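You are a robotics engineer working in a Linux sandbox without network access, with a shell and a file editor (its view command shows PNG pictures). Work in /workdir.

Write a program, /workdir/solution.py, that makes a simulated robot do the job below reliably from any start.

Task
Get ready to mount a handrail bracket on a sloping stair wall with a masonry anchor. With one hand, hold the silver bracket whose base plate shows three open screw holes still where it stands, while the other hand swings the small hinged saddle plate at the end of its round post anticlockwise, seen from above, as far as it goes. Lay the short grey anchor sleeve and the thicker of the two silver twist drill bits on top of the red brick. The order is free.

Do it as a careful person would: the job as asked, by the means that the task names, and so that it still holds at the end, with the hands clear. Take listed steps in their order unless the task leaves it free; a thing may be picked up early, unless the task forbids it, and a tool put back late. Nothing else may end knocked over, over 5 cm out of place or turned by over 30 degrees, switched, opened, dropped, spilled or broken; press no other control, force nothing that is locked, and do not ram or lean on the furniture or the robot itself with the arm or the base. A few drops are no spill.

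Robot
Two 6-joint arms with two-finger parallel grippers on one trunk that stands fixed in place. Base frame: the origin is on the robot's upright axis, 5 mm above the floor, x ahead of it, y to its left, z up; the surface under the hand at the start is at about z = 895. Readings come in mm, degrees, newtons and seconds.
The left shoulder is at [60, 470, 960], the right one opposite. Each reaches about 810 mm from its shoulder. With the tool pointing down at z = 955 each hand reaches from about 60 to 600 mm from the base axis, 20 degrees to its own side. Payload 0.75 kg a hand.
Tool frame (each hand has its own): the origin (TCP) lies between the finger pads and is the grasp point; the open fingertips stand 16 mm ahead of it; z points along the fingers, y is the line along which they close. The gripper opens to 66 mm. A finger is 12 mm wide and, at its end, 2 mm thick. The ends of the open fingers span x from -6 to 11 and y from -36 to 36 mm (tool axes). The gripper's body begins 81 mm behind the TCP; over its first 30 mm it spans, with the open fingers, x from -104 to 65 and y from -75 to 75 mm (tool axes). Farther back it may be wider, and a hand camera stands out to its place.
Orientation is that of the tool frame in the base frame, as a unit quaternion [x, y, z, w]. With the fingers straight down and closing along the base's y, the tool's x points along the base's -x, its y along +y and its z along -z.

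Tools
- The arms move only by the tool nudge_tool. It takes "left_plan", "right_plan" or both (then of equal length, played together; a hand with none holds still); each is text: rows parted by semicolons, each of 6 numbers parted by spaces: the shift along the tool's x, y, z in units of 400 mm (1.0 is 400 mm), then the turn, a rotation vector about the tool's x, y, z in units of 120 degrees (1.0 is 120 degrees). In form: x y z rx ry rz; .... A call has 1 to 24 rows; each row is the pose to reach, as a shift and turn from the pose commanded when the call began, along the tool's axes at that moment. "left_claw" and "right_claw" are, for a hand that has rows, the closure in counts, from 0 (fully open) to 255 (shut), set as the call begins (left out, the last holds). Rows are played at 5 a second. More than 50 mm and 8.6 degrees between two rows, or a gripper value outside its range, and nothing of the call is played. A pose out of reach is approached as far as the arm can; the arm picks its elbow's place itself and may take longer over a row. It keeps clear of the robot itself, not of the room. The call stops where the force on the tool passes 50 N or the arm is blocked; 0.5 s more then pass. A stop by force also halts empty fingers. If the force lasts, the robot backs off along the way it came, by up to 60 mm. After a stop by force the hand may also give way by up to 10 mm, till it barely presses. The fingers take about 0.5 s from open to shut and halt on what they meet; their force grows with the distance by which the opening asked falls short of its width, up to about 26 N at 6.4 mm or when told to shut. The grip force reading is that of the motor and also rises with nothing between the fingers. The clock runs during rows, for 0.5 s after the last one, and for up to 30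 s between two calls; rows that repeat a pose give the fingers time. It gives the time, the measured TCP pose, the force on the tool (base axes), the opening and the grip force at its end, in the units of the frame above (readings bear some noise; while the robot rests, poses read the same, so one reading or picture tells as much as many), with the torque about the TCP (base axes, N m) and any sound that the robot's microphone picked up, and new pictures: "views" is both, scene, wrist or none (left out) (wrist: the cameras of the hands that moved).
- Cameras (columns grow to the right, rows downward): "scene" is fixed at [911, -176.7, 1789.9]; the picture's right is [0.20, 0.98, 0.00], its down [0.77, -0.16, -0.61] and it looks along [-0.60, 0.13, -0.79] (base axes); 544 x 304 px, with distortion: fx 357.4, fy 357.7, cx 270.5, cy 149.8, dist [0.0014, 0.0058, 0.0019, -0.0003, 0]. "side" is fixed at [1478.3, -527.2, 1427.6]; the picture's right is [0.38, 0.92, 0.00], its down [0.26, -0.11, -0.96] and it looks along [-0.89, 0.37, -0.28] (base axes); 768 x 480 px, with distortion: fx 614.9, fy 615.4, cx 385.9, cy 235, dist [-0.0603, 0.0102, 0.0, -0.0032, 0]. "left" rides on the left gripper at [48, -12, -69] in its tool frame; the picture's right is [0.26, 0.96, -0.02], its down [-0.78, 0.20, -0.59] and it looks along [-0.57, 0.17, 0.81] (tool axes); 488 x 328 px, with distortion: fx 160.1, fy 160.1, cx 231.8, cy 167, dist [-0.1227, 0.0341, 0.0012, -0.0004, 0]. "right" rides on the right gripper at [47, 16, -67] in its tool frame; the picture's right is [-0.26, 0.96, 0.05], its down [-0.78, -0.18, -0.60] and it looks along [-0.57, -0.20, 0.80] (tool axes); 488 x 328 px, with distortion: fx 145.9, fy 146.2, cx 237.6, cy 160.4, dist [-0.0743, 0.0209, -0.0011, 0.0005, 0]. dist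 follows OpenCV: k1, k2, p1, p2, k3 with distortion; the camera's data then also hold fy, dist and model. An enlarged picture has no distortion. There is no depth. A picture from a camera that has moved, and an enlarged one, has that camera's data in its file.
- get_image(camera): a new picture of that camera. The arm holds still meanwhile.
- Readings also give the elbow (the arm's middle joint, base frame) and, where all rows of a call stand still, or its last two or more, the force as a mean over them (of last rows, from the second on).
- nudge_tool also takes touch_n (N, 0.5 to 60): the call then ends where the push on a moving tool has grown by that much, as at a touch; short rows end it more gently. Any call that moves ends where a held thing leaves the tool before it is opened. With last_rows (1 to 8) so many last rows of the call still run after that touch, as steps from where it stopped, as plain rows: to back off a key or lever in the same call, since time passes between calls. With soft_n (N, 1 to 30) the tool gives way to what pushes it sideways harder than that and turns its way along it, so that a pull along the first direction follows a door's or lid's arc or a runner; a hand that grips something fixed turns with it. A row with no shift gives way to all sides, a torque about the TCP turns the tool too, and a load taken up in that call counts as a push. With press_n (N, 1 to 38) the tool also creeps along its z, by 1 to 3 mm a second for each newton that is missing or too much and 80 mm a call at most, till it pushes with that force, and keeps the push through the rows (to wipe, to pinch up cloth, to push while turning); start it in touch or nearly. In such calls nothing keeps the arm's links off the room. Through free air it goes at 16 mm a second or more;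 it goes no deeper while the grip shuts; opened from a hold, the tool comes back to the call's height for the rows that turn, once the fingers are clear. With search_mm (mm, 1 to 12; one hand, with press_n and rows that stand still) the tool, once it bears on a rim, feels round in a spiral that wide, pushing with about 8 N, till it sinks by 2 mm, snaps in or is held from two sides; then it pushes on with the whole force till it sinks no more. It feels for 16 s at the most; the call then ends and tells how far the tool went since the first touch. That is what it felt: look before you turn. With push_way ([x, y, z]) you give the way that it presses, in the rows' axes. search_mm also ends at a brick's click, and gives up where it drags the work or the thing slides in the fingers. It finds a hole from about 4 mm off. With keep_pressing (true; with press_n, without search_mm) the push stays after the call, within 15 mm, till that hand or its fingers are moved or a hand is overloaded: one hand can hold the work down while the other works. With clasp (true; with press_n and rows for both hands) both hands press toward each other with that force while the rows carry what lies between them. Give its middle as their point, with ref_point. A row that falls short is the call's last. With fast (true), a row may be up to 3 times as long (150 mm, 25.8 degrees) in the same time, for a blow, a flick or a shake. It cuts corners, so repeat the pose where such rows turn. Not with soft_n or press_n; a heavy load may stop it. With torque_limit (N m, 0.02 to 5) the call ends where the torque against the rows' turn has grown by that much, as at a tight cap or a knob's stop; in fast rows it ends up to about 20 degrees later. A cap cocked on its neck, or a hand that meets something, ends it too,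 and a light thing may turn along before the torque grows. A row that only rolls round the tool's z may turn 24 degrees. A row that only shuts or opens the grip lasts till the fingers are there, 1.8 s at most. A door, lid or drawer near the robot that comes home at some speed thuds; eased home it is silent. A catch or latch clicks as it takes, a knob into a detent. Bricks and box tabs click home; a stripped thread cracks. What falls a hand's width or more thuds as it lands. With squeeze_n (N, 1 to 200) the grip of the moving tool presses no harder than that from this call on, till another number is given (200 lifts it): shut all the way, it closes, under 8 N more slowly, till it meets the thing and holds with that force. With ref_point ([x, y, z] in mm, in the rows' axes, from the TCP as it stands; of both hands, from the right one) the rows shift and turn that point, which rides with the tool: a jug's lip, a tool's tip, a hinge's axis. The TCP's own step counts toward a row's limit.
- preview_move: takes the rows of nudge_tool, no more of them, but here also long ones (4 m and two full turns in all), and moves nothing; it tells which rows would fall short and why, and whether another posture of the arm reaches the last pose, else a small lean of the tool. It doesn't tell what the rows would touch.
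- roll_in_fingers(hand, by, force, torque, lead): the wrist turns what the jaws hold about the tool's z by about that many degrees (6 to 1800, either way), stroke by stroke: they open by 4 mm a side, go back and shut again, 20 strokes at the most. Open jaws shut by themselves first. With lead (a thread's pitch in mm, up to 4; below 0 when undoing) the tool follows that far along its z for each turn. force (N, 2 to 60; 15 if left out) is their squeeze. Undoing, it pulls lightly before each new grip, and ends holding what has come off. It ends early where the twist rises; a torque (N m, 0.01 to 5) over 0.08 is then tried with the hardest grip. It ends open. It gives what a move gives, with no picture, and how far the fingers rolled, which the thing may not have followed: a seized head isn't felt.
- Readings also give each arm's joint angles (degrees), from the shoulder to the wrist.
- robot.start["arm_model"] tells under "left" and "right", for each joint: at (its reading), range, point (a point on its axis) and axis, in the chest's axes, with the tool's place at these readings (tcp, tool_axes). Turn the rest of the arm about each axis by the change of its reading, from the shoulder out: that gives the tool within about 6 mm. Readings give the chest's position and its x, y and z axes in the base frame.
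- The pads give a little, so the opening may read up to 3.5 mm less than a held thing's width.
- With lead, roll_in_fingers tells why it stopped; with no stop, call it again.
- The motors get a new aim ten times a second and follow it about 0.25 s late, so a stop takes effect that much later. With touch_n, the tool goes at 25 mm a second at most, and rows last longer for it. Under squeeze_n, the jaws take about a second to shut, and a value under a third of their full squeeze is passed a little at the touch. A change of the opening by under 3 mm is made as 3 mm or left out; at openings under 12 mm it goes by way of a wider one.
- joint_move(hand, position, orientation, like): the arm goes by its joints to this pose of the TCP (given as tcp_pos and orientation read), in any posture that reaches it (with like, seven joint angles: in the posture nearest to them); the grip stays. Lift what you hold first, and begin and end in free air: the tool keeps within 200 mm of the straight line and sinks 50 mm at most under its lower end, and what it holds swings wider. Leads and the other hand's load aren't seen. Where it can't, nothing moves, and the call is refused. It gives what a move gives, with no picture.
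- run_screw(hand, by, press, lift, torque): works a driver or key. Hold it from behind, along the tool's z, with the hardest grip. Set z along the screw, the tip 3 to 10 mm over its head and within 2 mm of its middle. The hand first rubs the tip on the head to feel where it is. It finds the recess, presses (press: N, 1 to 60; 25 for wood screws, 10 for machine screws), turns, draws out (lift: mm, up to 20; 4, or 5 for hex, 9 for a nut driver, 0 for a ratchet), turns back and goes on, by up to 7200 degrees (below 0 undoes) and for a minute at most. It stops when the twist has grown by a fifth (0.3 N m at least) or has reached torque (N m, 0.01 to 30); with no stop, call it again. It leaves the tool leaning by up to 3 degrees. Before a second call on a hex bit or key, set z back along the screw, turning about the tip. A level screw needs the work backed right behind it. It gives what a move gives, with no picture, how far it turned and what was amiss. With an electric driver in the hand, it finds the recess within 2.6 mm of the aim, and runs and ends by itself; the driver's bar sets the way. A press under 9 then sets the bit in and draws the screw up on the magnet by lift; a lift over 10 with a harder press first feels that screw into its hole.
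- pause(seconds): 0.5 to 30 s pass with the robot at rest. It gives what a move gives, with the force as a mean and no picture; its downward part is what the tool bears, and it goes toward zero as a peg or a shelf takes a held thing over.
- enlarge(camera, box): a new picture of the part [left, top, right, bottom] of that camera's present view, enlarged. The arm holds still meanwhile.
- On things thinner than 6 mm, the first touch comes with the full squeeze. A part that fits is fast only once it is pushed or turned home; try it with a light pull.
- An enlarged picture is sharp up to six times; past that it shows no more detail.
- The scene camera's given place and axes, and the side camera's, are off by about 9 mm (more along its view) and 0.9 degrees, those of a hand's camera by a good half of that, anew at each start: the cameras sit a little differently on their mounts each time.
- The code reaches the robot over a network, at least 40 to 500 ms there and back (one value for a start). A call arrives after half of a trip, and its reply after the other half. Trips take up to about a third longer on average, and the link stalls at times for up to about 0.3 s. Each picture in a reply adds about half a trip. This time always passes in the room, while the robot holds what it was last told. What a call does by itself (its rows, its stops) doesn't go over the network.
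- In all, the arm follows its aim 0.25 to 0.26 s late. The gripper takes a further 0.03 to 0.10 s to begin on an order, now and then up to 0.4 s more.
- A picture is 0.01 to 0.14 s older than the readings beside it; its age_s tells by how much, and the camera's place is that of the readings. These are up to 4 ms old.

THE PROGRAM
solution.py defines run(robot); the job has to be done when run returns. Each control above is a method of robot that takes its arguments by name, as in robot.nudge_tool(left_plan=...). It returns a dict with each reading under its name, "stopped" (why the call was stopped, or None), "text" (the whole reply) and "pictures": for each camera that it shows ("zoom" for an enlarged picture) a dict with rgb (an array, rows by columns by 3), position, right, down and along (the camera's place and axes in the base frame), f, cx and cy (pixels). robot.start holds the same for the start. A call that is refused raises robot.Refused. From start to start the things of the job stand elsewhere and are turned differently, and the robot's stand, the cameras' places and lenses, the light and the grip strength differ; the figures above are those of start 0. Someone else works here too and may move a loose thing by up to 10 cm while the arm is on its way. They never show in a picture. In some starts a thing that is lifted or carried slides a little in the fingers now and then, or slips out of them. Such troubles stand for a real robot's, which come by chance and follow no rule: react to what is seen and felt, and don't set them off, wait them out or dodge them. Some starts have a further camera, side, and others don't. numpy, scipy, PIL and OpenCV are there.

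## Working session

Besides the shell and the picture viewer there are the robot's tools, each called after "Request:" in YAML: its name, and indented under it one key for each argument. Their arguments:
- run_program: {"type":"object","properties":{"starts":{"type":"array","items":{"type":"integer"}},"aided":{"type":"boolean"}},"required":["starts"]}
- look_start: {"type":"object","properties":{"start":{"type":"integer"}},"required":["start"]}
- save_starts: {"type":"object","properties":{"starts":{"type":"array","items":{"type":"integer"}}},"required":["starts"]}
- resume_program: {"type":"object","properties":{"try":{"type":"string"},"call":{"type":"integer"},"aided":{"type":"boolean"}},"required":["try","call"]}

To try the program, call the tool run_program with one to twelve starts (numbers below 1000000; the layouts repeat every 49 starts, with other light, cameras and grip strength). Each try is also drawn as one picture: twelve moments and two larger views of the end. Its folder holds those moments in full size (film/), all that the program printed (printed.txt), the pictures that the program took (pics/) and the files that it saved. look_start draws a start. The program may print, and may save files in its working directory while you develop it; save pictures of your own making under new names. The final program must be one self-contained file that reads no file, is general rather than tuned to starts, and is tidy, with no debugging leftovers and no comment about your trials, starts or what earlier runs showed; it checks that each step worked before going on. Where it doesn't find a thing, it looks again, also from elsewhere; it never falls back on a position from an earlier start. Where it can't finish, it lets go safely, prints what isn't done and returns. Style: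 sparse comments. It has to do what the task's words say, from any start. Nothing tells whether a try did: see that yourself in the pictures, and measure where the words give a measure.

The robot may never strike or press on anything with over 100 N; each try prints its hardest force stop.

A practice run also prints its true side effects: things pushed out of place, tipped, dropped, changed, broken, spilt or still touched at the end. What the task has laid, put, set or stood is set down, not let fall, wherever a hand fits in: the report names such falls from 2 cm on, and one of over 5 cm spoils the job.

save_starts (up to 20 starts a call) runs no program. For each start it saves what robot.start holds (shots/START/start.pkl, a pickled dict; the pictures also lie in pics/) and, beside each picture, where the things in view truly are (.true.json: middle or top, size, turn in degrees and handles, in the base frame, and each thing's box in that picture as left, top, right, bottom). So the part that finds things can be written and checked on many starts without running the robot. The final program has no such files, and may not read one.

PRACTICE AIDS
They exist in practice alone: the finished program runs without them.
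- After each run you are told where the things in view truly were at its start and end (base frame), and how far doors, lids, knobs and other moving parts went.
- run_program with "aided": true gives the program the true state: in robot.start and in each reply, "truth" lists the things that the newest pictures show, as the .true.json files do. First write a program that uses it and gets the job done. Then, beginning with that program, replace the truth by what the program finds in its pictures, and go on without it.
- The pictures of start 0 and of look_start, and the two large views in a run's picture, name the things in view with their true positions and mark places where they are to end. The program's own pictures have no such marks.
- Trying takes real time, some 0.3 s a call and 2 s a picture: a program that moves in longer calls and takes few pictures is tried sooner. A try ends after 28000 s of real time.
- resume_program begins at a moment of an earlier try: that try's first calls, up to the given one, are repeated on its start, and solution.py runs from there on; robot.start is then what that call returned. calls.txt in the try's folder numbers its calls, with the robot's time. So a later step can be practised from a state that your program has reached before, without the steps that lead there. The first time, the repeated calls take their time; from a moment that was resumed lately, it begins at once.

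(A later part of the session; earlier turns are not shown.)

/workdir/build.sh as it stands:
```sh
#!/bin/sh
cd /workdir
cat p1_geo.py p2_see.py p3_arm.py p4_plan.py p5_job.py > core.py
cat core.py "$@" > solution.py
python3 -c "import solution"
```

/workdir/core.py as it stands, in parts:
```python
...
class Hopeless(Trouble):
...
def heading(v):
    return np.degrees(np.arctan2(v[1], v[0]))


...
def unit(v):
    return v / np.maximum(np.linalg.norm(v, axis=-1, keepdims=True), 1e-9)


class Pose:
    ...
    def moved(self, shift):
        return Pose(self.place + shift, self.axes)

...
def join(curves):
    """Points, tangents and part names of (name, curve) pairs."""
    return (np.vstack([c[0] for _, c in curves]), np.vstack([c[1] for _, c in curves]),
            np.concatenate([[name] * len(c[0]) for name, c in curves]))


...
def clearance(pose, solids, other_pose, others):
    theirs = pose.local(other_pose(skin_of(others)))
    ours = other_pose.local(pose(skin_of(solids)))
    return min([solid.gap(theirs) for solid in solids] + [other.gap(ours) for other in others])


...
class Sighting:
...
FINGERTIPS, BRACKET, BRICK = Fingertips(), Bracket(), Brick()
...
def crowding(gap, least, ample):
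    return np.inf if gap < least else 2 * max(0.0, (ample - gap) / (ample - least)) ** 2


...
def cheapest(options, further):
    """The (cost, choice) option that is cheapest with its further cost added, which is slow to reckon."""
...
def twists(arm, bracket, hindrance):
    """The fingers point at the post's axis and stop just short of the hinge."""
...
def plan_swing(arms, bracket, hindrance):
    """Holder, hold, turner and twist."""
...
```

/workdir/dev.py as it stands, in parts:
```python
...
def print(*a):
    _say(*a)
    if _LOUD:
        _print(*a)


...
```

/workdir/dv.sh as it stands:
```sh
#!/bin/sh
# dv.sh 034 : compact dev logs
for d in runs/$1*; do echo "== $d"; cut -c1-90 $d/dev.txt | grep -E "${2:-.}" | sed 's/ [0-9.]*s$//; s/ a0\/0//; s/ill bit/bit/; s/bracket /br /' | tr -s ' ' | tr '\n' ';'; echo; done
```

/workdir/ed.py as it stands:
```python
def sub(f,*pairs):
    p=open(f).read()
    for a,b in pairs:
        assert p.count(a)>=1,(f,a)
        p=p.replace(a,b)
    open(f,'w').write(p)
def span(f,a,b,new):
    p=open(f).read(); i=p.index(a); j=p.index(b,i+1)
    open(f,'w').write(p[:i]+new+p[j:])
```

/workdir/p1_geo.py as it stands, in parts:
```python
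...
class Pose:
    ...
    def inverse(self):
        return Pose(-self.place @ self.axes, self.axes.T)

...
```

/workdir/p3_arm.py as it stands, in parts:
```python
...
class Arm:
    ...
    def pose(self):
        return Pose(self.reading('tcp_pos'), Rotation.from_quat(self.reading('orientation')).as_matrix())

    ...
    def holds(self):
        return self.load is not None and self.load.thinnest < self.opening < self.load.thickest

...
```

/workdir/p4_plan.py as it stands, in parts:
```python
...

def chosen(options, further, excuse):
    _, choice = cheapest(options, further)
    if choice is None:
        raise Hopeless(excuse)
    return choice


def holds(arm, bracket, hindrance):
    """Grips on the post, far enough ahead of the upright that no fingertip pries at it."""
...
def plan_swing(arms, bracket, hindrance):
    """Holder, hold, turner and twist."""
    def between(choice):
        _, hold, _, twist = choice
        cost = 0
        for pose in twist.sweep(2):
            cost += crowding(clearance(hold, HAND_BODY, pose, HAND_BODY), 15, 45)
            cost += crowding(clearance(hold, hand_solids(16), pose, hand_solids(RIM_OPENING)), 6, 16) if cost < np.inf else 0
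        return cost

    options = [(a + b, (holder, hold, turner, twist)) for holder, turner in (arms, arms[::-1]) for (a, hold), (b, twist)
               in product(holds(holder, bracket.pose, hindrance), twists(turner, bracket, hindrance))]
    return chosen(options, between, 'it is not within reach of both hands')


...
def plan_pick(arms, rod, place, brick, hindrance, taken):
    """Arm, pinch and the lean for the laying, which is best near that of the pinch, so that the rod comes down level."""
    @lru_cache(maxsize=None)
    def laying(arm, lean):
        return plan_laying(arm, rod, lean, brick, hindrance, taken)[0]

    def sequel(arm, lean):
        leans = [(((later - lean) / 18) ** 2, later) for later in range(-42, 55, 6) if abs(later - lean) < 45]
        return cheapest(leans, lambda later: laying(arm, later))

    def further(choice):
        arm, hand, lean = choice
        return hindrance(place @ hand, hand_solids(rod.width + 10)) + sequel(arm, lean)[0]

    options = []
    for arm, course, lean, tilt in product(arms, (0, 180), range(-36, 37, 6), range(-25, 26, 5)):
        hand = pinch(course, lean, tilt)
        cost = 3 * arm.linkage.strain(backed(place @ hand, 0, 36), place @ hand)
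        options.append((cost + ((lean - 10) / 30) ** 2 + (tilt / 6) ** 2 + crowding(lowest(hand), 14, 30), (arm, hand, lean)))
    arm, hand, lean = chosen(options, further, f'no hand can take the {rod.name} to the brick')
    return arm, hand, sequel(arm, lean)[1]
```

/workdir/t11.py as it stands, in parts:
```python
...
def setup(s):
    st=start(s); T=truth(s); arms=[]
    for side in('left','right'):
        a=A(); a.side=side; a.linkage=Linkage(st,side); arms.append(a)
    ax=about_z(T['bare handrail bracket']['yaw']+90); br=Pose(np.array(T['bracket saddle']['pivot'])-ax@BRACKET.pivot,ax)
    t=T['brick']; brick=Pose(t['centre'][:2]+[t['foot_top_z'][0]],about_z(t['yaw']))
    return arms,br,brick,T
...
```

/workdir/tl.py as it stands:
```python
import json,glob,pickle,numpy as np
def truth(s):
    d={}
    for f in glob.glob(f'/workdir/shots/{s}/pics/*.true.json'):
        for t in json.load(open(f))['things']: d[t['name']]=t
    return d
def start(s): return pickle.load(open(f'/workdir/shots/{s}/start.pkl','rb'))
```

```bash
cd /workdir && cat p5_job.py
```

```text
# The job

class Job:
    bench = [(x, y) for y in (0, 240, -240, 480, -480) for x in (400, 560)]
    attempts = 6

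    def __init__(self, robot):
        self.cell = Cell(robot)
        self.troubles = (Trouble, robot.Refused)
        self.table = 895.0
        self.known = {}
        self.swung = False
        self.left_at, self.laid = {}, {}
        self.goes, self.failures, self.decoys = Counter(), [], ()

    # Looking

    def obstacles(self, but):
        return [(seen.pose, shape.solids) for shape, seen in self.known.items() if shape.bulky and shape is not but]

    def scan(self, camera, shape, centre, reach, height):
        """The thing within reach of a place, however it is turned, or None."""
        blockers = [(pose, solids, 3) for pose, solids in self.obstacles(shape) if camera is self.cell and shape.bulky]
        view = camera.view(around(centre + shape.middle, reach + shape.radius, shape.middle[2]), shape.detail, blockers)
        guess = Sighting(Pose(centre), on_red=centre[2] > self.table + BRICK.height / 2, decoys=self.decoys)
        seen = view and shape.find(view, guess, reach, 180, height)
        return replace(seen, pose=seen.pose.level()) if seen and shape.confirms(view, seen) else None

    def spots(self, near):
        return sorted((np.array([x, y, self.table]) for x, y in self.bench), key=lambda spot: size((spot - near)[:2]))

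    def hover(self, arm, centre):
        """Aim a hand's camera at a part of the bench from high above it, if the arm reaches."""
        self.park(self.cell.other(arm))
        for lean in range(0, -50, -6):
            axes = attitude(heading(arm.linkage.shoulder - centre), lean)
            gaze = axes @ about_y(-16) @ Z
            pose = Pose.putting(LENS, centre + gaze * (self.table + 350 - centre[2]) / gaze[2], axes)
            if arm.linkage.strain(pose) < 1:
                self.travel(arm, pose)
                return True
        return False

    def calibrate(self):
        """Fingertips do not show against dark things, so move on until they do."""
        for arm in [arm for arm in self.cell.arms if not arm.calibrate()]:
            for spot in self.spots(arm.linkage.shoulder / 2):
                with suppress(*self.troubles):
                    if self.hover(arm, spot) and arm.calibrate():
                        break

    def look_out(self, shape, centre):
        arm = min(self.cell.arms, key=lambda one: size(one.linkage.shoulder - centre))
        return self.scan(arm, shape, centre, 160, 8) if self.hover(arm, centre) else None

    def survey(self, shape, overview=True):
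        """Find a thing on the bench with the scene camera, else from one lookout after another."""
        if shape.bulky:
            likely, spots = [], self.spots(400 * X)
            areas = [(np.array([500, y, self.table]), 270, 1) for y in (50, -450, 550)]
        else:
            likely = [self.known[BRICK].pose.place - 140 * X] + ([self.left_at[shape]] if shape in self.left_at else [])
            likely = [np.r_[place[:2], self.table] for place in likely]
            spots = likely + self.spots(likely[-1])
            areas = [(place, 130, 8) for place in likely]
        overviews = (self.scan(self.cell, shape, *area) for area in areas if overview)
        for seen in chain(overviews, (self.look_out(shape, spot) for spot in spots)):
            if seen and (seen.score > 0.8 or shape.bulky or any(size(seen.pose.place - place) < 200 for place in likely)):
                self.known[shape] = seen
                return seen
        raise Hopeless(f'the {shape.name} is nowhere in sight')

    def sight(self, arm, shape, guess, reach):
        """The thing as this hand's camera sees it, within reach of the guess."""
        view = arm.view(around(guess.pose(shape.middle), shape.radius + reach + 15, shape.middle[2] + 8), shape.detail)
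        seen = view and shape.find(view, guess, reach, 4 + reach / 3, min(3 + reach / 5, 10))
        if not seen or seen.score < shape.least_score:
            self.decoys += (guess.pose.place,)
            raise Trouble(f'the {arm.side} hand does not see the {shape.name} where it was')
        return seen

    def align_scene(self, bracket):
        """Make the scene camera and the table's height agree with what a hand has seen from close by."""
        seen = self.scan(self.cell, BRACKET, bracket.place, 70, 1)
        if seen:
            self.cell.scene_error = self.cell.scene_error + bracket.place - seen.pose.place
        self.table = bracket.place[2]
        self.known[BRACKET] = Sighting(bracket)

    # Moving

    def hindrance(self, shape):
        """The cost of a hand's pose at this thing: for being near others, and for having failed before."""
        def cost(pose, solids):
            gaps = [clearance(pose, solids, *obstacle) for obstacle in self.obstacles(shape)]
            repeats = sum(size(turn_of(pose.axes @ axes.T)) < 14 for thing, axes in self.failures if thing is shape)
            return 0.7 * repeats + 8 * sum(crowding(gap, -8, 24) for gap in gaps)
        return cost

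    def travel(self, arm, goal, height=210):
        """Go over the clutter to a pose above the work."""
        for level in (height, 170, 130, 0):
            aloft = [pose.moved(max(self.table + min(level, height) - pose(TIP)[2], 0) * Z) for pose in (arm.pose, goal)]
            way = [arm.linkage.eased(pose) for pose in aloft + [goal]]
            if all(arm.path(a, b, 25) is not None for a, b in zip([arm.pose] + way, way)):
                for pose in way:
                    if not arm.near(pose, TIP, 10):
                        arm.go(pose, aloft=True)
                return
        raise Trouble(f'the {arm.side} arm finds no way to its goal')

    def park(self, arm):
        """Wait aloft, where the hand hides little of the bench from the scene camera."""
        def hidden(pose):
            spots, eye = pose.local(np.array(self.spots(480 * X)[:6])), pose.local(self.cell.scene.eye)
            return sum(solid.hides(spots, eye, 30).sum() for solid in HAND_BODY)

        above = np.r_[arm.linkage.shoulder[:2], self.table + 300]
        ways = np.array([[190, -0.3 * above[1], 0], [235, 0, 0]])
        goal = min((Pose.putting(TIP, above + way, attitude(heading(-way), 0)) for way in ways), key=hidden)
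        if size(arm.pose(TIP) - goal(TIP)) > 40:
            try:
                self.travel(arm, goal)
            except self.troubles:
                arm.swing_to(goal)

    def withdraw(self, arm):
        """Let go, back off from the work and park."""
        with suppress(*self.troubles):
            arm.release()
            if arm.pose(TIP)[2] < self.table + 100:
                arm.lift(8)
                arm.go(backed(arm.pose, 32, 3), 10)
        with suppress(*self.troubles):
            self.park(arm)
            if arm.opening < FULL_OPENING - 1:
                arm.grip(FULL_OPENING)

    def clear_away(self):
        for arm in self.cell.arms:
            self.withdraw(arm)

    def close_in(self, arm, shape, seen, hand, stages):
        """Approach a pose on a thing, looking again at each stage."""
        for back, rise, reach in stages:
            arm.settle(backed(seen.pose @ hand, back, rise), tolerance=1 + (back + rise) / 12)
            seen = self.sight(arm, shape, seen, reach)
        return seen

    # The saddle

    def swing_saddle(self, overview):
        self.survey(BRICK)
        bracket = self.survey(BRACKET, overview)
        holder, hold, turner, twist = plan_swing(self.cell.arms, bracket, self.hindrance(BRACKET))
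        self.park(turner)
        self.travel(holder, backed(bracket.pose @ hold, 50, 45))
        seen = self.sight(holder, BRACKET, bracket, 65)
        seen = self.close_in(holder, BRACKET, seen, hold, [(34, 16, 15), (12, 2, 8), (0, 0, 6)])
        holder.settle(seen.pose @ hold, PADS, 0.8)
        holder.clasp(POST_LOAD)
        holder.bear_down()
        home, seen = holder.pose, replace(seen, pose=seen.pose.level())
        try:
            self.turn_saddle(holder, turner, twist, seen)
        finally:
            self.withdraw(turner)
            holder.settle(home, PADS, 2.5)
            angle = self.put_back(holder, hold, seen).angle
        self.withdraw(holder)
        self.align_scene(seen.pose)
        if angle < BRACKET.stop - 6:
            raise Trouble('the saddle has not stayed at its stop')
        self.swung = True

    def put_back(self, holder, hold, before):
        """Let go of the bracket and look at it; move it back if it has shifted in the hand."""
        ends = np.array([X, -X]) * 50
        for _ in range(2):
            holder.release()
            seen = self.sight(holder, BRACKET, replace(before, angle=BRACKET.stop), 40)
            if max(map(size, seen.pose.level()(ends) - before.pose(ends))) < 5:
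                break
            with suppress(*self.troubles):
                holder.settle(seen.pose.level() @ hold, PADS, 1)
                holder.clasp(POST_LOAD)
                holder.settle(before.pose @ hold, PADS, 1)
        return seen

    def turn_saddle(self, holder, turner, twist, seen):
        """Turn past the stop by the give of pads and wrists, and again by more if the saddle is seen short of it."""
        held = Bracket(seen.pose.inverse() @ holder.pose)
        self.travel(turner, backed(seen.pose @ twist.at(seen.angle), 45, 25))
        seen = self.sight(turner, held, seen, 35)
        turner.grip(RIM_OPENING + 16, 1)
        seen = self.close_in(turner, held, seen, twist.at(seen.angle), [(24, 12, 15)])
        overturns, deeper = [OVERTURN + more for more in (0, 5, 8, 11)], 0.0
        while seen.angle < BRACKET.stop - 2.5:
            if not overturns:
                raise Trouble('the saddle is short of its stop')
            holder.check_hold()
            turner.grip(RIM_OPENING, 1)
            hand, swing = twist.at(seen.angle, deeper), BRACKET.stop - max(seen.angle, twist.first)
            seen = self.close_in(turner, held, seen, hand, [(13, 6, 10), (5, 2, 6)])
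            turner.settle(seen.pose @ hand, TIP, 0.8)
            with suppress(Trouble):
                self.stroke(holder, turner, seen.pose @ BRACKET.saddle(0), swing, overturns.pop(0))
            # Empty jaws have missed or lost the rim; wide ones have caught the hinge below it.
            if turner.opening <= RIM_LOAD.thinnest:
                deeper, turner.load = deeper + 2.5, None
            elif turner.opening >= RIM_LOAD.thickest:
                deeper -= 2
            turner.release()
            turner.go(backed(turner.pose, 16, 9), 10)
            turner.grip(RIM_OPENING + 16, 1)
            seen = self.sight(turner, held, replace(seen, angle=BRACKET.stop), 15)

    @staticmethod
    def stroke(holder, turner, hinge, swing, overturn):
        """Pinch the rim and turn it about the hinge, giving way where the holder is pushed aside."""
        home = holder.pose(PADS)
        turner.clasp(RIM_LOAD)
        hand, goal, turned, lag = hinge.inverse() @ turner.pose, turner.pose, 0.0, 0.0
        # A bracket that is held aslant from its right would pivot between the pads, unless braced.
        slant = unit(holder.pose.axes[:, 2] @ hinge.axes * [0, 1, 1])
        brace = hinge.axes @ slant * -7 * ramp(slant[1], 0.3, 0.7)
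        while turned < swing + overturn + lag:
            if turned < swing:
                # A stiff hinge wedges the jaws apart as it lags behind them.
                lag = 10 * ramp(turner.opening, 2.0, 4.0)
            give = 0.7 * (home - holder.pose(PADS)) + (0.75 * (turner.pose(TIP) - goal(TIP)) if turned else brace)
            turned = min(turned + 9.5, swing + overturn + lag)
            goal = hinge @ Pose(axes=about_z(turned)) @ hand
            turner.go(goal.moved(give))
            turner.check_hold()

    # The rods

    def check_laid(self, rod):
        top = self.survey(BRICK).pose(BRICK.height * Z)
        seen = self.scan(self.cell, rod, top, 100, 8)
        if not seen and size(self.left_at[rod] - top) < BRICK.radius:
            seen = self.look_out(rod, top)
        if seen:
            self.laid[rod] = seen.pose

    def lay(self, rod, overview):
        brick = self.survey(BRICK)
        taken = [(brick.pose.inverse() @ pose, other.solids) for other, pose in self.laid.items()]
        arm, hand, lean, seen = self.approach(rod, self.survey(rod, overview), brick, taken)
        self.pick(arm, rod, seen, hand)
        source = arm.pose
        try:
            arm.lift(20)
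            self.carry(arm, rod, lean, hand, brick, taken)
        finally:
            if arm.holds:
                self.travel(arm, source.moved(40 * Z), BRICK.height + 50)
                arm.set_down(source)
            self.left_at[rod] = arm.pose(TIP)

    def approach(self, rod, seen, brick, taken):
        """Bring a hand over the rod; plan anew if from there it is seen to be more in the way of other things."""
        hindrance = self.hindrance(rod)
        for _ in range(3):
            arm, hand, lean = plan_pick(self.cell.arms, rod, seen.pose, brick.pose, hindrance, taken)
            self.park(self.cell.other(arm))
            self.travel(arm, backed(seen.pose @ hand, 60, 40))
            guess, seen = seen, self.sight(arm, rod, seen, 50)
            planned, found = (hindrance(one.pose @ hand, hand_solids(rod.width + 10)) for one in (guess, seen))
            if found < planned + 4:
                return arm, hand, lean, seen
        raise Trouble('the fingers have no room beside it')

    def pick(self, arm, rod, seen, hand):
        """A wrong guess of the bench's height shifts the rod along the line of sight, so feel for it and look again."""
        hand = hand.moved(seen.roomiest * X)
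        arm.grip(42, 1)
        seen = self.close_in(arm, rod, seen, hand.moved(-30 * hand.axes[1, 2] * Y), [(20, 38, 15), (0, 36, 8)])
        for _ in range(3):
            rise = self.straddle(arm, rod, seen.pose @ hand)
            if abs(rise) < 3.5:
                break
            seen = replace(seen, pose=seen.pose.moved(rise * Z))
            arm.lift(22)
            arm.grip(42, 1)
            seen = self.sight(arm, rod, seen, 15)
            arm.settle(backed(seen.pose @ hand, 0, 25), tolerance=4)
        else:
            raise Trouble('the fingertips do not come down on the bench')
        # Tilted jaws leave the bench as they shut.
        arm.grip(rod.width + 4.5, 1)
        arm.touch_down(arm.pose)
        arm.clasp(Load(rod.width - 4, rod.width + 3, rod.width + 6))

    @staticmethod
    def straddle(arm, rod, goal):
        """Set the fingertips down on both sides of a rod; gives how much higher the bench is than thought."""
        arm.grip(rod.width + 10, 1)
        arm.touch_down(goal)
        return (arm.pose(TIP) - goal(TIP))[2] - arm.opening / 2 * abs(goal.axes[2, 1])

    def carry(self, arm, rod, lean, grip, brick, taken):
        """The brick may have been moved meanwhile; the hand hides much of it, so either camera may vouch for it."""
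        for _ in range(3):
            _, hand = plan_laying(arm, rod, lean, brick.pose, self.hindrance(rod), taken)
            if hand is None:
                break
            dip = rod.radius * abs((hand @ grip.inverse()).axes[2, 0])
            self.travel(arm, backed(brick.pose @ hand, 0, 38 + dip / 2), BRICK.height + 38 + dip / 2)
            arm.check_hold()
            middle = brick.pose(BRICK.middle)
            view = self.cell.view(around(middle, BRICK.radius + 115, 40), BRICK.detail)
            afar = BRICK.find(view, brick, 115, 45, 1) if view else Sighting(brick.pose)
            moved = size(afar.pose.level()(hand.place) - brick.pose(hand.place)) > 15
            if moved and afar.score > BRICK.least_score:
                brick = replace(afar, pose=afar.pose.level())
                continue
            rods = [(arm.pose @ grip.inverse(), rod.solids, 7)] + [(brick.pose @ pose, solids, 12) for pose, solids in taken]
            near = BRICK.adjusted(arm.view(around(middle, BRICK.radius, 40), BRICK.detail, rods), brick)
            if near.score > 0.7 * BRICK.least_score:
                return arm.set_down(near.pose @ hand, dip)
            if not moved and afar.score > BRICK.least_score / 3:
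                return arm.set_down(brick.pose @ hand, dip)
        raise Trouble(f'the {arm.side} hand does not get to the brick')

    # The whole

    def attempt(self, shape):
        self.goes[shape] += 1
        overview = self.goes[shape] % 3 > 0
        try:
            if shape is BRACKET:
                self.swing_saddle(overview)
            else:
                self.lay(shape, overview)
        except self.troubles as trouble:
            print(f'{shape.name}: {trouble}')
            self.failures += [(shape, arm.pose.axes) for arm in self.cell.arms]
            self.goes[shape] += 2 * isinstance(trouble, Hopeless)
        self.clear_away()

    def undone(self):
        self.laid = {}
        for rod in self.left_at:
            with suppress(*self.troubles):
                self.check_laid(rod)
            self.clear_away()
        return [BRACKET] * (not self.swung) + [rod for rod in (BIT, SLEEVE) if rod not in self.laid]

    def work(self):
        """Do what can be done; gives the things that are left."""
        self.calibrate()
        self.clear_away()
        while True:
            undone = self.undone()
            hopeful = [shape for shape in undone if self.goes[shape] < self.attempts]
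            if not hopeful:
                return undone
            self.attempt(hopeful[0])


def run(robot):
    for shape in Job(robot).work():
        print('Not done:', 'the saddle is not at its stop' if shape is BRACKET else f'the {shape.name} is not on the brick')
```

```bash
cd /workdir && cat p3_arm.py
```

```text
# The robot

class Linkage:
    """Waist, shoulder, elbow and a spherical wrist, for either arm in the right arm's signs."""
    used = [0, 1, 3, 4, 5, 6]
    straightest = 34
    flip = 80

    def __init__(self, start, side):
        model = start['arm_model'][side]
        mirror = np.sign(model['axis'][0][2])
        self.signs = np.array([mirror, 1, 1, mirror, 1, mirror])
        self.low, self.high = np.sort(np.array(model['range'])[self.used] * self.signs[:, None], axis=1).T
        self.low[2] = self.straightest
        at = np.array(model['at'])[self.used] * self.signs
        shoulder, elbow, wrist = (np.array(model['point'][i]) for i in (1, 3, 5))
        self.shoulder = shoulder + start['chest position']
        self.upper, self.fore, self.hand = size(elbow - shoulder), size(wrist - elbow), size(model['tcp'] - wrist)
        self.crank = heading((about_z(-at[0]) @ (elbow - shoulder))[[2, 0]]) - at[1]

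    def forward(self, q):
        waist = about_z(q[0])
        fore = waist @ about_y(q[1] + q[2])
        axes = fore @ about_z(q[3]) @ about_y(q[4]) @ about_z(q[5])
        elbow = self.shoulder + self.upper * (waist @ about_y(q[1] + self.crank))[:, 2]
        return Pose(elbow + self.fore * fore[:, 2] + self.hand * axes[:, 2], axes)

    def inverse(self, pose):
        wrist = pose(-self.hand * Z) - self.shoulder
        cosine = (wrist @ wrist - self.upper ** 2 - self.fore ** 2) / (2 * self.upper * self.fore)
        if abs(cosine) >= 1:
            return None
        bend = np.arccos(cosine)
        upper = heading([wrist[2], size(wrist[:2])]) - heading([self.upper + self.fore * cosine, self.fore * np.sin(bend)])
        q = [heading(wrist), upper - self.crank, np.degrees(bend) + self.crank]
        m = (about_z(q[0]) @ about_y(q[1] + q[2])).T @ pose.axes
        q = np.array(q + [heading(m[:2, 2]), heading([m[2, 2], size(m[:2, 2])]), heading([-m[2, 0], m[2, 1]])])
        return q if ((q >= self.low) & (q <= self.high)).all() else None

    def eased(self, pose):
        """The pose, leant about the fingertips towards the shoulder if that brings it within reach."""
        axis = unit(np.cross(self.shoulder - pose(TIP), pose.axes[:, 2]))
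        for angle in range(22):
            leant = Pose.putting(TIP, pose(TIP), turn(angle * axis) @ pose.axes)
            q = self.inverse(leant)
            if q is not None and q[2] > self.straightest + 3:
                return leant
        return pose

    def strain(self, *poses):
        """A cost that grows towards the joints' ends and the straight wrist; infinite out of reach or if the wrist flips."""
        joints = []
        for pose in poses:
            q = self.inverse(pose)
            if q is None or joints and np.abs(q - joints[-1]).max() > self.flip:
                return np.inf
            joints.append(q)
        q = np.array(joints)
        room = np.c_[np.minimum(q - self.low, self.high - q) - [5, 5, 5, 5, 5, 18], q[:, 4] - 15, (115 - np.abs(q[:, 3])) / 2]
        return np.inf if room.min() < 0 else float((np.maximum(1 - room / 18, 0) ** 2).sum(1).max())

    def jacobian(self, q, point):
        here = self.forward(q)
        steps = [self.forward(q + d) for d in 0.01 * np.eye(6)]
        return np.column_stack([np.r_[s(point) - here(point), turn_of(s.axes @ here.axes.T)] for s in steps]) / 0.01


@dataclass
class Load:
    """The openings between which a thing is held, and the one that lets it go."""
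    thinnest: float
    thickest: float
    loose: float


class Arm:
    # How far a joint's aim must swing over before the joint follows a reversal.
    play = np.array([0.22, 1.85, 0.55, 0.2, 0.3, 0.15])
    # More than the jaws can give; naming a limit makes them go slowly.
    full_squeeze = 60

    def __init__(self, cell, side):
        self.cell, self.side = cell, side
        self.linkage = Linkage(cell.robot.start, side)
        picture = cell.robot.start['pictures'][side]
        self.camera = View(picture)
        self.mount = self.pose.inverse() @ Pose(self.camera.eye, self.camera.axes)
        self.lens_error, self.lens_score, self.load = np.zeros(3), FINGERTIPS.least_score, None
        self.reset_aim()

    def reading(self, name):
        return self.cell.readings[f'{self.side}_{name}']

    @property
    def pose(self):
        return Pose(self.reading('tcp_pos'), Rotation.from_quat(self.reading('orientation')).as_matrix())

    @property
    def joints(self):
        return np.array(self.reading('joint angles'))[self.linkage.used] * self.linkage.signs

    @property
    def opening(self):
        return self.reading('gripper_width')

    def reset_aim(self):
        self.aim, self.way = self.joints, np.zeros(6)

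    def rows(self, aims):
        origin = self.linkage.forward(self.aim).inverse()
        steps = [origin @ self.linkage.forward(q) for q in aims]
        return ';'.join(' '.join(f'{v:.6f}' for v in np.r_[s.place / 400, turn_of(s.axes) / 120]) for s in steps)

    def send(self, aims, **options):
        for first in range(0, len(aims), 24):
            part = aims[first:first + 24]
            reply = self.cell.robot.nudge_tool(**{f'{self.side}_plan': self.rows(part)}, **options)
            self.arrived(reply, part[-1])

    def arrived(self, reply, aim):
        self.cell.readings.update(reply)
        self.aim = aim
        if reply['stopped'] or 'out of reach' in reply['text']:
            self.reset_aim()
            raise Trouble(f"a move fell short: {reply['stopped'] or 'out of reach'}")

    def turn_joints(self, changes):
        """Play a row for each change of the joints, taking up their play where they reverse."""
        aims = [self.aim]
        for change in changes:
            way = np.where(np.abs(change) > 0.05, np.sign(change), self.way)
            aims.append(aims[-1] + change + self.play * (way - self.way) / 2)
            self.way = way
        self.send(aims[1:])

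    def path(self, start, goal, pace):
        """Joint angles along the fingertips' straight way between two poses, or None."""
        first, last = self.linkage.inverse(start), self.linkage.inverse(self.linkage.eased(goal))
        if last is None:
            return None
        first = self.joints if first is None else first
        rows = int(max(size(goal(TIP) - start(TIP)) / pace, size((last - first)[3:]) / 5.5)) + 1
        path = [first]
        for share in np.arange(1, rows + 1) / rows:
            axes = self.linkage.forward(first + share * (last - first)).axes
            q = self.linkage.inverse(Pose.putting(TIP, start(TIP) + share * (goal(TIP) - start(TIP)), axes))
            if q is None or np.abs(q - path[-1]).max() > 25:
                return None
            path.append(q)

    def go(self, goal, pace=25.0, aloft=False):
        path = self.path(self.pose, goal, pace)
        if path is None or not aloft and np.ptp(path, axis=0).max() > self.linkage.flip:
            raise Trouble(f'the {self.side} arm has no way to its goal')
        self.turn_joints(np.vstack([np.diff(path, axis=0), np.zeros(6)]))

    def swing_to(self, goal):
        """Go by the joints, which also works from a stretched or odd posture."""
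        joints = self.linkage.inverse(goal)
        like = np.insert(joints * self.linkage.signs, 2, 0)
        reply = self.cell.robot.joint_move(hand=self.side, position=goal.place.tolist(), like=like.tolist(),
                                           orientation=Rotation.from_matrix(goal.axes).as_quat().tolist())
        self.way = np.zeros(6)
        self.arrived(reply, joints)

    def edge(self, shift, axes, point=TIP):
        """One small step of a point of the hand; the other joints spare the stiff shoulder a reversal."""
        jacobian = self.linkage.jacobian(self.joints, point)
        twist = turn_of(axes @ self.pose.axes.T)
        weights = np.array([1, 1, 1, 0.6, 0.6, 0.6])
        wanted = np.r_[shift, twist * min(1, 3 / max(size(twist), 1e-6))] * weights
        for free in (np.ones(6), np.array([1, 0, 1, 1, 1, 1])):
            j = jacobian * weights[:, None] * free
            change = np.linalg.solve(j.T @ j + 0.03 * np.eye(6), j.T @ wanted)
            if change[1] * self.way[1] >= 0 or abs(change[1]) > 1.2:
                break
        self.turn_joints([change / max(np.abs(change).max() / 5, 1)])

    def bear_down(self):
        """Make the joints' friction resist any lifting."""
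        self.turn_joints([np.array([0, 0.25, 0.1, 0, 0, 0])])

    def lift(self, height):
        """Rise by the shoulder alone; it starts late, and the other joints would drag the fingertips meanwhile."""
        top = self.pose(TIP)[2] + height
        for _ in range(16):
            if self.pose(TIP)[2] < top:
                self.turn_joints([np.array([0, -0.5, 0, 0, 0, 0])])

    def near(self, goal, point, tolerance):
        twist = size(turn_of(goal.axes @ self.pose.axes.T))
        return size(goal(point) - self.pose(point)) < tolerance and twist < 2 + tolerance / 4

    def settle(self, goal, point=TIP, tolerance=1.2):
        goal = self.linkage.eased(goal)
        for _ in range(5):
            if self.near(goal, point, tolerance):
                return
            if self.near(goal, point, 11):
                self.edge(0.85 * (goal(point) - self.pose(point)), goal.axes, point)
            else:
                self.go(goal, 12)

    def grip(self, opening, rows=2, **options):
        claw = int(round(255 * (1 - opening / FULL_OPENING)))
        self.send([self.aim] * rows, **{f'{self.side}_claw': claw}, **options)

    def clasp(self, load):
        self.load = load
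        self.grip(0, squeeze_n=self.full_squeeze)
        self.check_hold()

    @property
    def holds(self):
        return self.load is not None and self.load.thinnest < self.opening < self.load.thickest

    def check_hold(self):
        if not self.holds:
            raise Trouble(f'the {self.side} hand has no proper hold, at {self.opening:.0f} mm')

    def release(self):
        if self.load:
            load, self.load = self.load, None
            self.grip(load.loose)

    def touch_down(self, goal):
        """Lower the fingertips over their goal until they lag by more than friction has made them, and ease off."""
        goal = self.linkage.eased(goal)
        aims, lag, sunk = [], 0.0, 0.0
        while (height := (self.pose(TIP) - goal(TIP))[2]) > -40:
            if lag > (6.3 if height < 18 else 16):
                return self.send([aims[-3]])
            aims.append(self.aim)
            self.edge((goal(TIP) - self.pose(TIP)) * [0.6, 0.6, 0] * (sunk > 1) - 2.5 * Z, goal.axes if sunk > 1 else self.pose.axes)
            sunk = height - (self.pose(TIP) - goal(TIP))[2]
            lag = max((min(lag, 0) if sunk > 1 else lag) + 2.5 - max(sunk, 0), -6)
        raise Trouble('the hand met no surface')

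    def set_down(self, goal, dip=0.0):
        """A light grip lets a rod that dips turn level as it lands; opening in two steps keeps it from rolling."""
        self.settle(goal.moved((30 + dip / 2) * Z), tolerance=5)
        self.grip(0, 1, squeeze_n=6)
        self.touch_down(goal)
        self.grip(self.opening + 3.2, squeeze_n=self.full_squeeze)
        self.release()

    def view(self, points, detail, blockers=()):
        whole, lens = copy(self.camera), self.pose @ self.mount
        shift = self.pose.axes @ self.lens_error
        whole.eye, whole.axes = lens.place + shift, lens.axes
        picture = self.cell.enlarged(self.side, whole, points, detail)
        return picture and View(picture, shift, [(self.pose, fingers(round(self.opening)), 1), *blockers], self.camera.cast)

    def calibrate(self):
        """Find the camera's true place on the hand from the open fingertips; tells whether they showed clearly."""
        tips = self.pose(FINGERTIPS.outline(None, 0)[0])
        view = self.view(np.vstack([around(tip, 14, 14) for tip in tips]), 0)
        view.blockers = []
        seen = FINGERTIPS.locate(view, self.pose)
        if seen.score > self.lens_score:
            self.lens_error, self.lens_score = self.lens_error - self.pose.local(seen.pose.place), seen.score
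        return seen.score > 0.75


class Cell:
    """The robot with its latest readings and its cameras."""

    def __init__(self, robot):
        self.robot = robot
        self.readings = dict(robot.start)
        self.arms = [Arm(self, side) for side in ('left', 'right')]
        self.scene = View(robot.start['pictures']['scene'])
        self.scene_error = np.zeros(3)

    def other(self, arm):
        return self.arms[arm is self.arms[0]]

    def enlarged(self, name, whole, points, detail):
        """A picture of these points with about detail pixels a mm, joined from tiles; None if they are out of view."""
        pixels = whole.project(points)
        low, high = np.maximum(pixels.min(0), 0), np.minimum(pixels.max(0), whole.shape)
        if (high - low).min() < 8:
            return None
        zoom = min(detail / whole.scale(points.mean(0)), 6)
        counts = np.ceil((high - low) * zoom / whole.shape - 0.15).clip(1).astype(int)
        step = (high - low) / counts
        tiles = []
        for index in np.array(list(np.ndindex(*counts))):
            box = np.r_[low + step * index - 3, low + step * (index + 1) + 3].clip(0, np.tile(whole.shape, 2))
            tiles.append(self.robot.enlarge(camera=name, box=[int(v) for v in box])['pictures']['zoom'])
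        return stitched(tiles)

    def view(self, points, detail, blockers=()):
        picture = self.enlarged('scene', self.scene, points - self.scene_error, detail)
        hands = [(arm.pose, hand_solids(arm.opening), 5) for arm in self.arms]
        return picture and View(picture, self.scene_error, [*hands, *blockers], self.scene.cast)


def stitched(tiles):
    """One picture from overlapping tiles, blended since each has an exposure of its own."""
    if len(tiles) == 1:
        return tiles[0]
    focal = tiles[0]['f']
    frames = [(np.array([[0, 0], t['rgb'].shape[1::-1]]) - [t['cx'], t['cy']]) * focal / t['f'] for t in tiles]
    low, high = np.vstack(frames).min(0), np.vstack(frames).max(0)
    total = 30 * np.append(np.median([tile['rgb'][::9, ::9] for tile in tiles], axis=(0, 1, 2)), 1).astype(np.float32)
    for tile, frame in zip(tiles, frames):
        rows, columns = (np.minimum(np.arange(n), np.arange(n)[::-1]) for n in tile['rgb'].shape[:2])
        weight = np.minimum.outer(rows, columns)[..., None].astype(np.float32) ** 2
        place = np.column_stack([np.eye(2) * focal / tile['f'], frame[0] - low])
        total = total + cv2.warpAffine(np.dstack([tile['rgb'] * weight, weight]), place, (high - low).astype(int))
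    return dict(tiles[0], rgb=total[..., :3] / total[..., 3:], cx=-low[0], cy=-low[1])


def around(centre, radius, height=0.0):
    """Points on a level ring, and on its copies above and below."""
    ring = arc(centre, radius * X, radius * Y, np.arange(0, 360, 30))[0]
    return np.vstack([ring - height * Z, ring + height * Z])
```

```bash
cd /workdir && ./dv.sh 043_start183 | cut -c1-1500; cat t11.py; ls runs/043_start183 | head -20
```

```text
== runs/043_start183
 7 brick s0.87 d[ 0 15 -1] y2; 11 br s0.61 d[ 3 21 0] y-1 a0/-0;bracket: it is not within reach of both hands; 12 brick s0.88 d[-1 16 -1] y1; 16 br s0.61 d[ 3 21 0] y-1 a0/-0;bracket: it is not within reach of both hands; 17 brick s0.87 d[ 0 15 -1] y2; 23 bit s1.00 d[ 3 19 0] y-2; 29 bit s1.00 d[4 1 0] y1; 33 bit s1.00 d[2 0 0] y-1; 36 bit s1.00 d[1 0 0] y-1; 76 brick s0.92 d[-1 16 -3] y0; 77 brick* s0.54 d[-1 14 0] y-2;108 brick s0.87 d[-2 15 -1] y0;112 bit s1.00 d[ 0 17 -1] y-1;113 brick s0.87 d[ 0 15 -1] y1;117 sleeve s1.00 d[ 3 20 0] y-1;120 sleeve s1.00 d[3 1 0] y-1;123 sleeve s1.00 d[3 0 0] y-2;125 sleeve s1.00 d[2 0 0] y-3;161 brick s0.93 d[-1 16 -3] y-0;162 brick* s0.64 d[ 3 -1 -2] y-1;191 brick s0.87 d[-1 15 -1] y-0;195 bit s1.00 d[ 0 17 -1] y-1;196 brick s0.87 d[-1 15 -1] y-0;200 sleeve s0.99 d[ 0 18 -1] y-1;Not done: the saddle is not at its stop;
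from core import *
import core
from tl import *
import sys,time
class A: pass
def setup(s):
    st=start(s); T=truth(s); arms=[]
    for side in('left','right'):
        a=A(); a.side=side; a.linkage=Linkage(st,side); arms.append(a)
    ax=about_z(T['bare handrail bracket']['yaw']+90); br=Pose(np.array(T['bracket saddle']['pivot'])-ax@BRACKET.pivot,ax)
    t=T['brick']; brick=Pose(t['centre'][:2]+[t['foot_top_z'][0]],about_z(t['yaw']))
    return arms,br,brick,T
if __name__=='__main__':
  core.chosen=lambda o,f,e:cheapest(o,f)
  R=[]
  for s in range(39):
    arms,br,brick,T=setup(s); t0=time.time()
    hind=lambda p,o:8*crowding(clearance(p,o,brick,BRICK.solids),-8,24)
    c,ch=plan_swing(arms,Sighting(br),hind)
    R.append((heading(br.axes[:,0])%360,'%d c%.1f %s'%(s,c,ch and ch[0].side[0]+'%.0f/%.0f'%tuple(np.degrees(np.arcsin([ch[1].axes[2,1],ch[1].axes[0,2]])))+' +%d'%ch[3].first+' %d,%d'%tuple(100*ch[3].pinch.axes[:2,2])+(' %.0fs'%(time.time()-t0))*(time.time()-t0>1))))
  print(' | '.join('%.0f:%s'%r for r in sorted(R)))
calls.txt
dev.txt
film
film.png
log.pkl
pics
printed.txt
solution.py
```

```bash
cd /workdir && cat > t43.py <<'E'
from t11 import *
from multiprocessing import Pool
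core.chosen=lambda o,f,e:cheapest(o,f)
def one(s):
    arms,br,brick,T=setup(s)
    hind=lambda p,o:8*crowding(clearance(p,o,brick,BRICK.solids),-8,24)
    out=[]
    for d in (0,20,40,70):
        b=br.moved(np.sign(br.place[1])*d*Y)
        c,ch=plan_swing(arms,Sighting(b),hind)
        out.append('%.1f%s'%(c,ch[0].side[0] if ch else ''))
    return abs(br.place[1]),'%d (%d,%d) h%d: %s'%(s,br.place[0],br.place[1],heading(br.axes[:,0])%360,' '.join(out))
if __name__=='__main__':
    S=[s for s in range(39) if abs(setup(s)[1].place[1])>float(sys.argv[1])]
    for r in sorted(Pool(2).map(one,S)): print(r[1])
E
time python3 t43.py 100
```

```text
32 (361,-103) h221: 1.7l 2.0l 2.1l 2.6l
28 (310,104) h282: 1.2l 1.3l 1.6l 1.9l
31 (390,107) h260: 1.2l 1.2l 1.4l 2.0l
2 (299,107) h250: 0.9l 0.9l 0.9l 1.2l
9 (458,110) h210: 2.7l 3.6l 4.8l inf
14 (365,112) h276: 1.5l 1.6l 1.9l 3.9l
33 (366,123) h322: 6.6r 6.1r 5.7r 6.3r
6 (354,-123) h260: 1.0l 1.3l 1.7l 4.0l
23 (338,124) h202: 1.7l 1.7l 2.5l 4.1l
22 (340,126) h276: 1.2l 1.6l 1.7l 3.2l
0 (303,135) h262: 0.9l 1.0l 1.2l 1.9l
20 (330,144) h243: 0.9l 1.2l 1.5l 2.9l
34 (374,144) h318: 8.0r 6.8r 7.0r 9.5r
35 (368,146) h326: 5.2r 5.3r 5.3r 7.6r
30 (355,164) h230: 1.4l 2.2l 3.8l 8.5l
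11 (378,181) h333: 5.7r 6.3r 8.4r inf
37 (360,187) h243: 1.7l 3.2l 5.2l inf
36 (381,203) h311: 11.7r 17.8r inf inf
38 (404,-519) h324: inf inf inf inf
real	0m15.606s
user	0m29.046s
sys	0m0.146s
```

```bash
cd /workdir && cat > t44.py <<'E'
from t11 import *
for s in (36,11,37,9):
    arms,br,brick,T=setup(s)
    hind=lambda p,o:8*crowding(clearance(p,o,brick,BRICK.solids),-8,24)
    for d in (0,20,40,70):
        b=br.moved(d*Y); out=[]
        for a in arms:
            H=[h for h in holds(a,b,hind) if h[0]<np.inf]; W=[h for h in twists(a,Sighting(b),hind) if h[0]<np.inf]
            out.append('%s H%d/%.1f W%d/%.1f'%(a.side[0],len(H),min([h[0] for h in H]+[99]),len(W),min([h[0] for h in W]+[99])))
            if a.side=='right' and H:
                h=min(H,key=lambda h:h[0])[1]; out.append('q%s z%s'%(np.round(a.linkage.inverse(b@h)).astype(int),np.round(h.axes[:,2],2)))
        print(s,d,*out)
L=arms[1].linkage; print(L.low,L.high,L.upper,L.fore,L.hand,L.crank)
E
python3 t44.py; sed -n 1,166p p1_geo.py | grep -n -E "TIP|HAND_BODY|LENS|def fingers|def hand_solids" 
```

```text
36 0 l H192/0.3 W13/2.0 r H7/3.8 W0/99.0 q[ 70  51  50 -61  31 -20] z[ 0.    0.91 -0.41]
36 20 l H203/0.3 W16/2.0 r H5/5.6 W0/99.0 q[ 66  53  43 -23  26 123] z[-0.21  0.85 -0.49]
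36 40 l H206/0.2 W19/2.0 r H0/99.0 W0/99.0
36 70 l H210/0.0 W31/2.2 r H0/99.0 W0/99.0
11 0 l H187/0.2 W48/0.8 r H23/2.5 W0/99.0 q[ 67  48  48 -28  34 -64] z[ 0.21  0.79 -0.57]
11 20 l H196/0.3 W56/0.8 r H14/3.6 W0/99.0 q[ 67  51  46 -35  28 -56] z[ 0.21  0.85 -0.49]
11 40 l H200/0.3 W63/0.8 r H4/6.2 W0/99.0 q[ 68  54  44 -45  23 135] z[ 0.21  0.89 -0.4 ]
11 70 l H202/0.4 W73/0.9 r H0/99.0 W0/99.0
37 0 l H180/0.0 W117/0.3 r H0/99.0 W64/1.6
37 20 l H177/0.0 W140/0.2 r H0/99.0 W41/3.2
37 40 l H178/0.0 W161/0.2 r H0/99.0 W18/5.1
37 70 l H182/0.0 W185/0.2 r H0/99.0 W0/99.0
9 0 l H81/0.4 W77/1.3 r H0/99.0 W52/1.7
9 20 l H88/0.4 W84/1.0 r H0/99.0 W27/3.0
9 40 l H93/0.3 W92/0.9 r H0/99.0 W8/4.3
9 70 l H98/0.3 W105/0.6 r H0/99.0 W0/99.0
[-175. -104.   34. -175. -105. -175.] [175.  70. 178. 175. 126. 175.] 305.80987557631295 299.97453225232306 199.71041535182883 11.224687945827506
139:TIP = np.array([3.2, 0, 16])
140:LENS = np.array([49, 0, -67])
142:HAND_BODY = [box((-38, 38), (-76, 76), (-118, -81)), box((-45, 45), (-45, 45), (-235, -118)),
147:def fingers(opening):
153:def hand_solids(opening):
154:    return fingers(round(opening)) + HAND_BODY
```

```bash
cd /workdir && cat > /tmp/e.py <<'E'
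from ed import *
sub('p4_plan.py',
('''    """Holder, hold, turner and twist."""
''','''    """Holder, hold, turner and twist. A bracket that seems just out of reach from afar is taken to be a little nearer."""
'''),
('''    options = [(a + b, (holder, hold, turner, twist)) for holder, turner in (arms, arms[::-1]) for (a, hold), (b, twist)
               in product(holds(holder, bracket.pose, hindrance), twists(turner, bracket, hindrance))]
    return chosen(options, between, 'it is not within reach of both hands')
''','''    inwards = unit(max((arm.linkage.shoulder - bracket.pose.place for arm in arms), key=size) * [1, 1, 0])
    for nearer in range(0, 49, 12):
        guess = replace(bracket, pose=bracket.pose.moved(nearer * inwards))
        options = [(a + b, (holder, hold, turner, twist)) for holder, turner in (arms, arms[::-1]) for (a, hold), (b, twist)
                   in product(holds(holder, guess.pose, hindrance), twists(turner, guess, hindrance))]
        if plan := cheapest(options, between)[1]:
            return plan
    raise Hopeless('it is not within reach of both hands')
'''),
('''def chosen(options, further, excuse):
    _, choice = cheapest(options, further)
    if choice is None:
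        raise Hopeless(excuse)
    return choice


''',''),
('''    arm, hand, lean = chosen(options, further, f'no hand can take the {rod.name} to the brick')
''','''    _, choice = cheapest(options, further)
    if choice is None:
        raise Hopeless('no hand can take it to the brick')
    arm, hand, lean = choice
'''))
E
PYTHONPATH=. python3 /tmp/e.py && grep -n "chosen" *.py | grep -v -E "^(core|solution|good)" ; ./build.sh dev.py only_saddle.py && cat only_saddle.py
```

```text
t11.py:14:  core.chosen=lambda o,f,e:cheapest(o,f)
t43.py:3:core.chosen=lambda o,f,e:cheapest(o,f)


def _work(self):
    for arm in self.cell.arms:
        arm.calibrate()
    self.clear_away()
    self.attempt(BRACKET)
    return []
Job.work = _work
```

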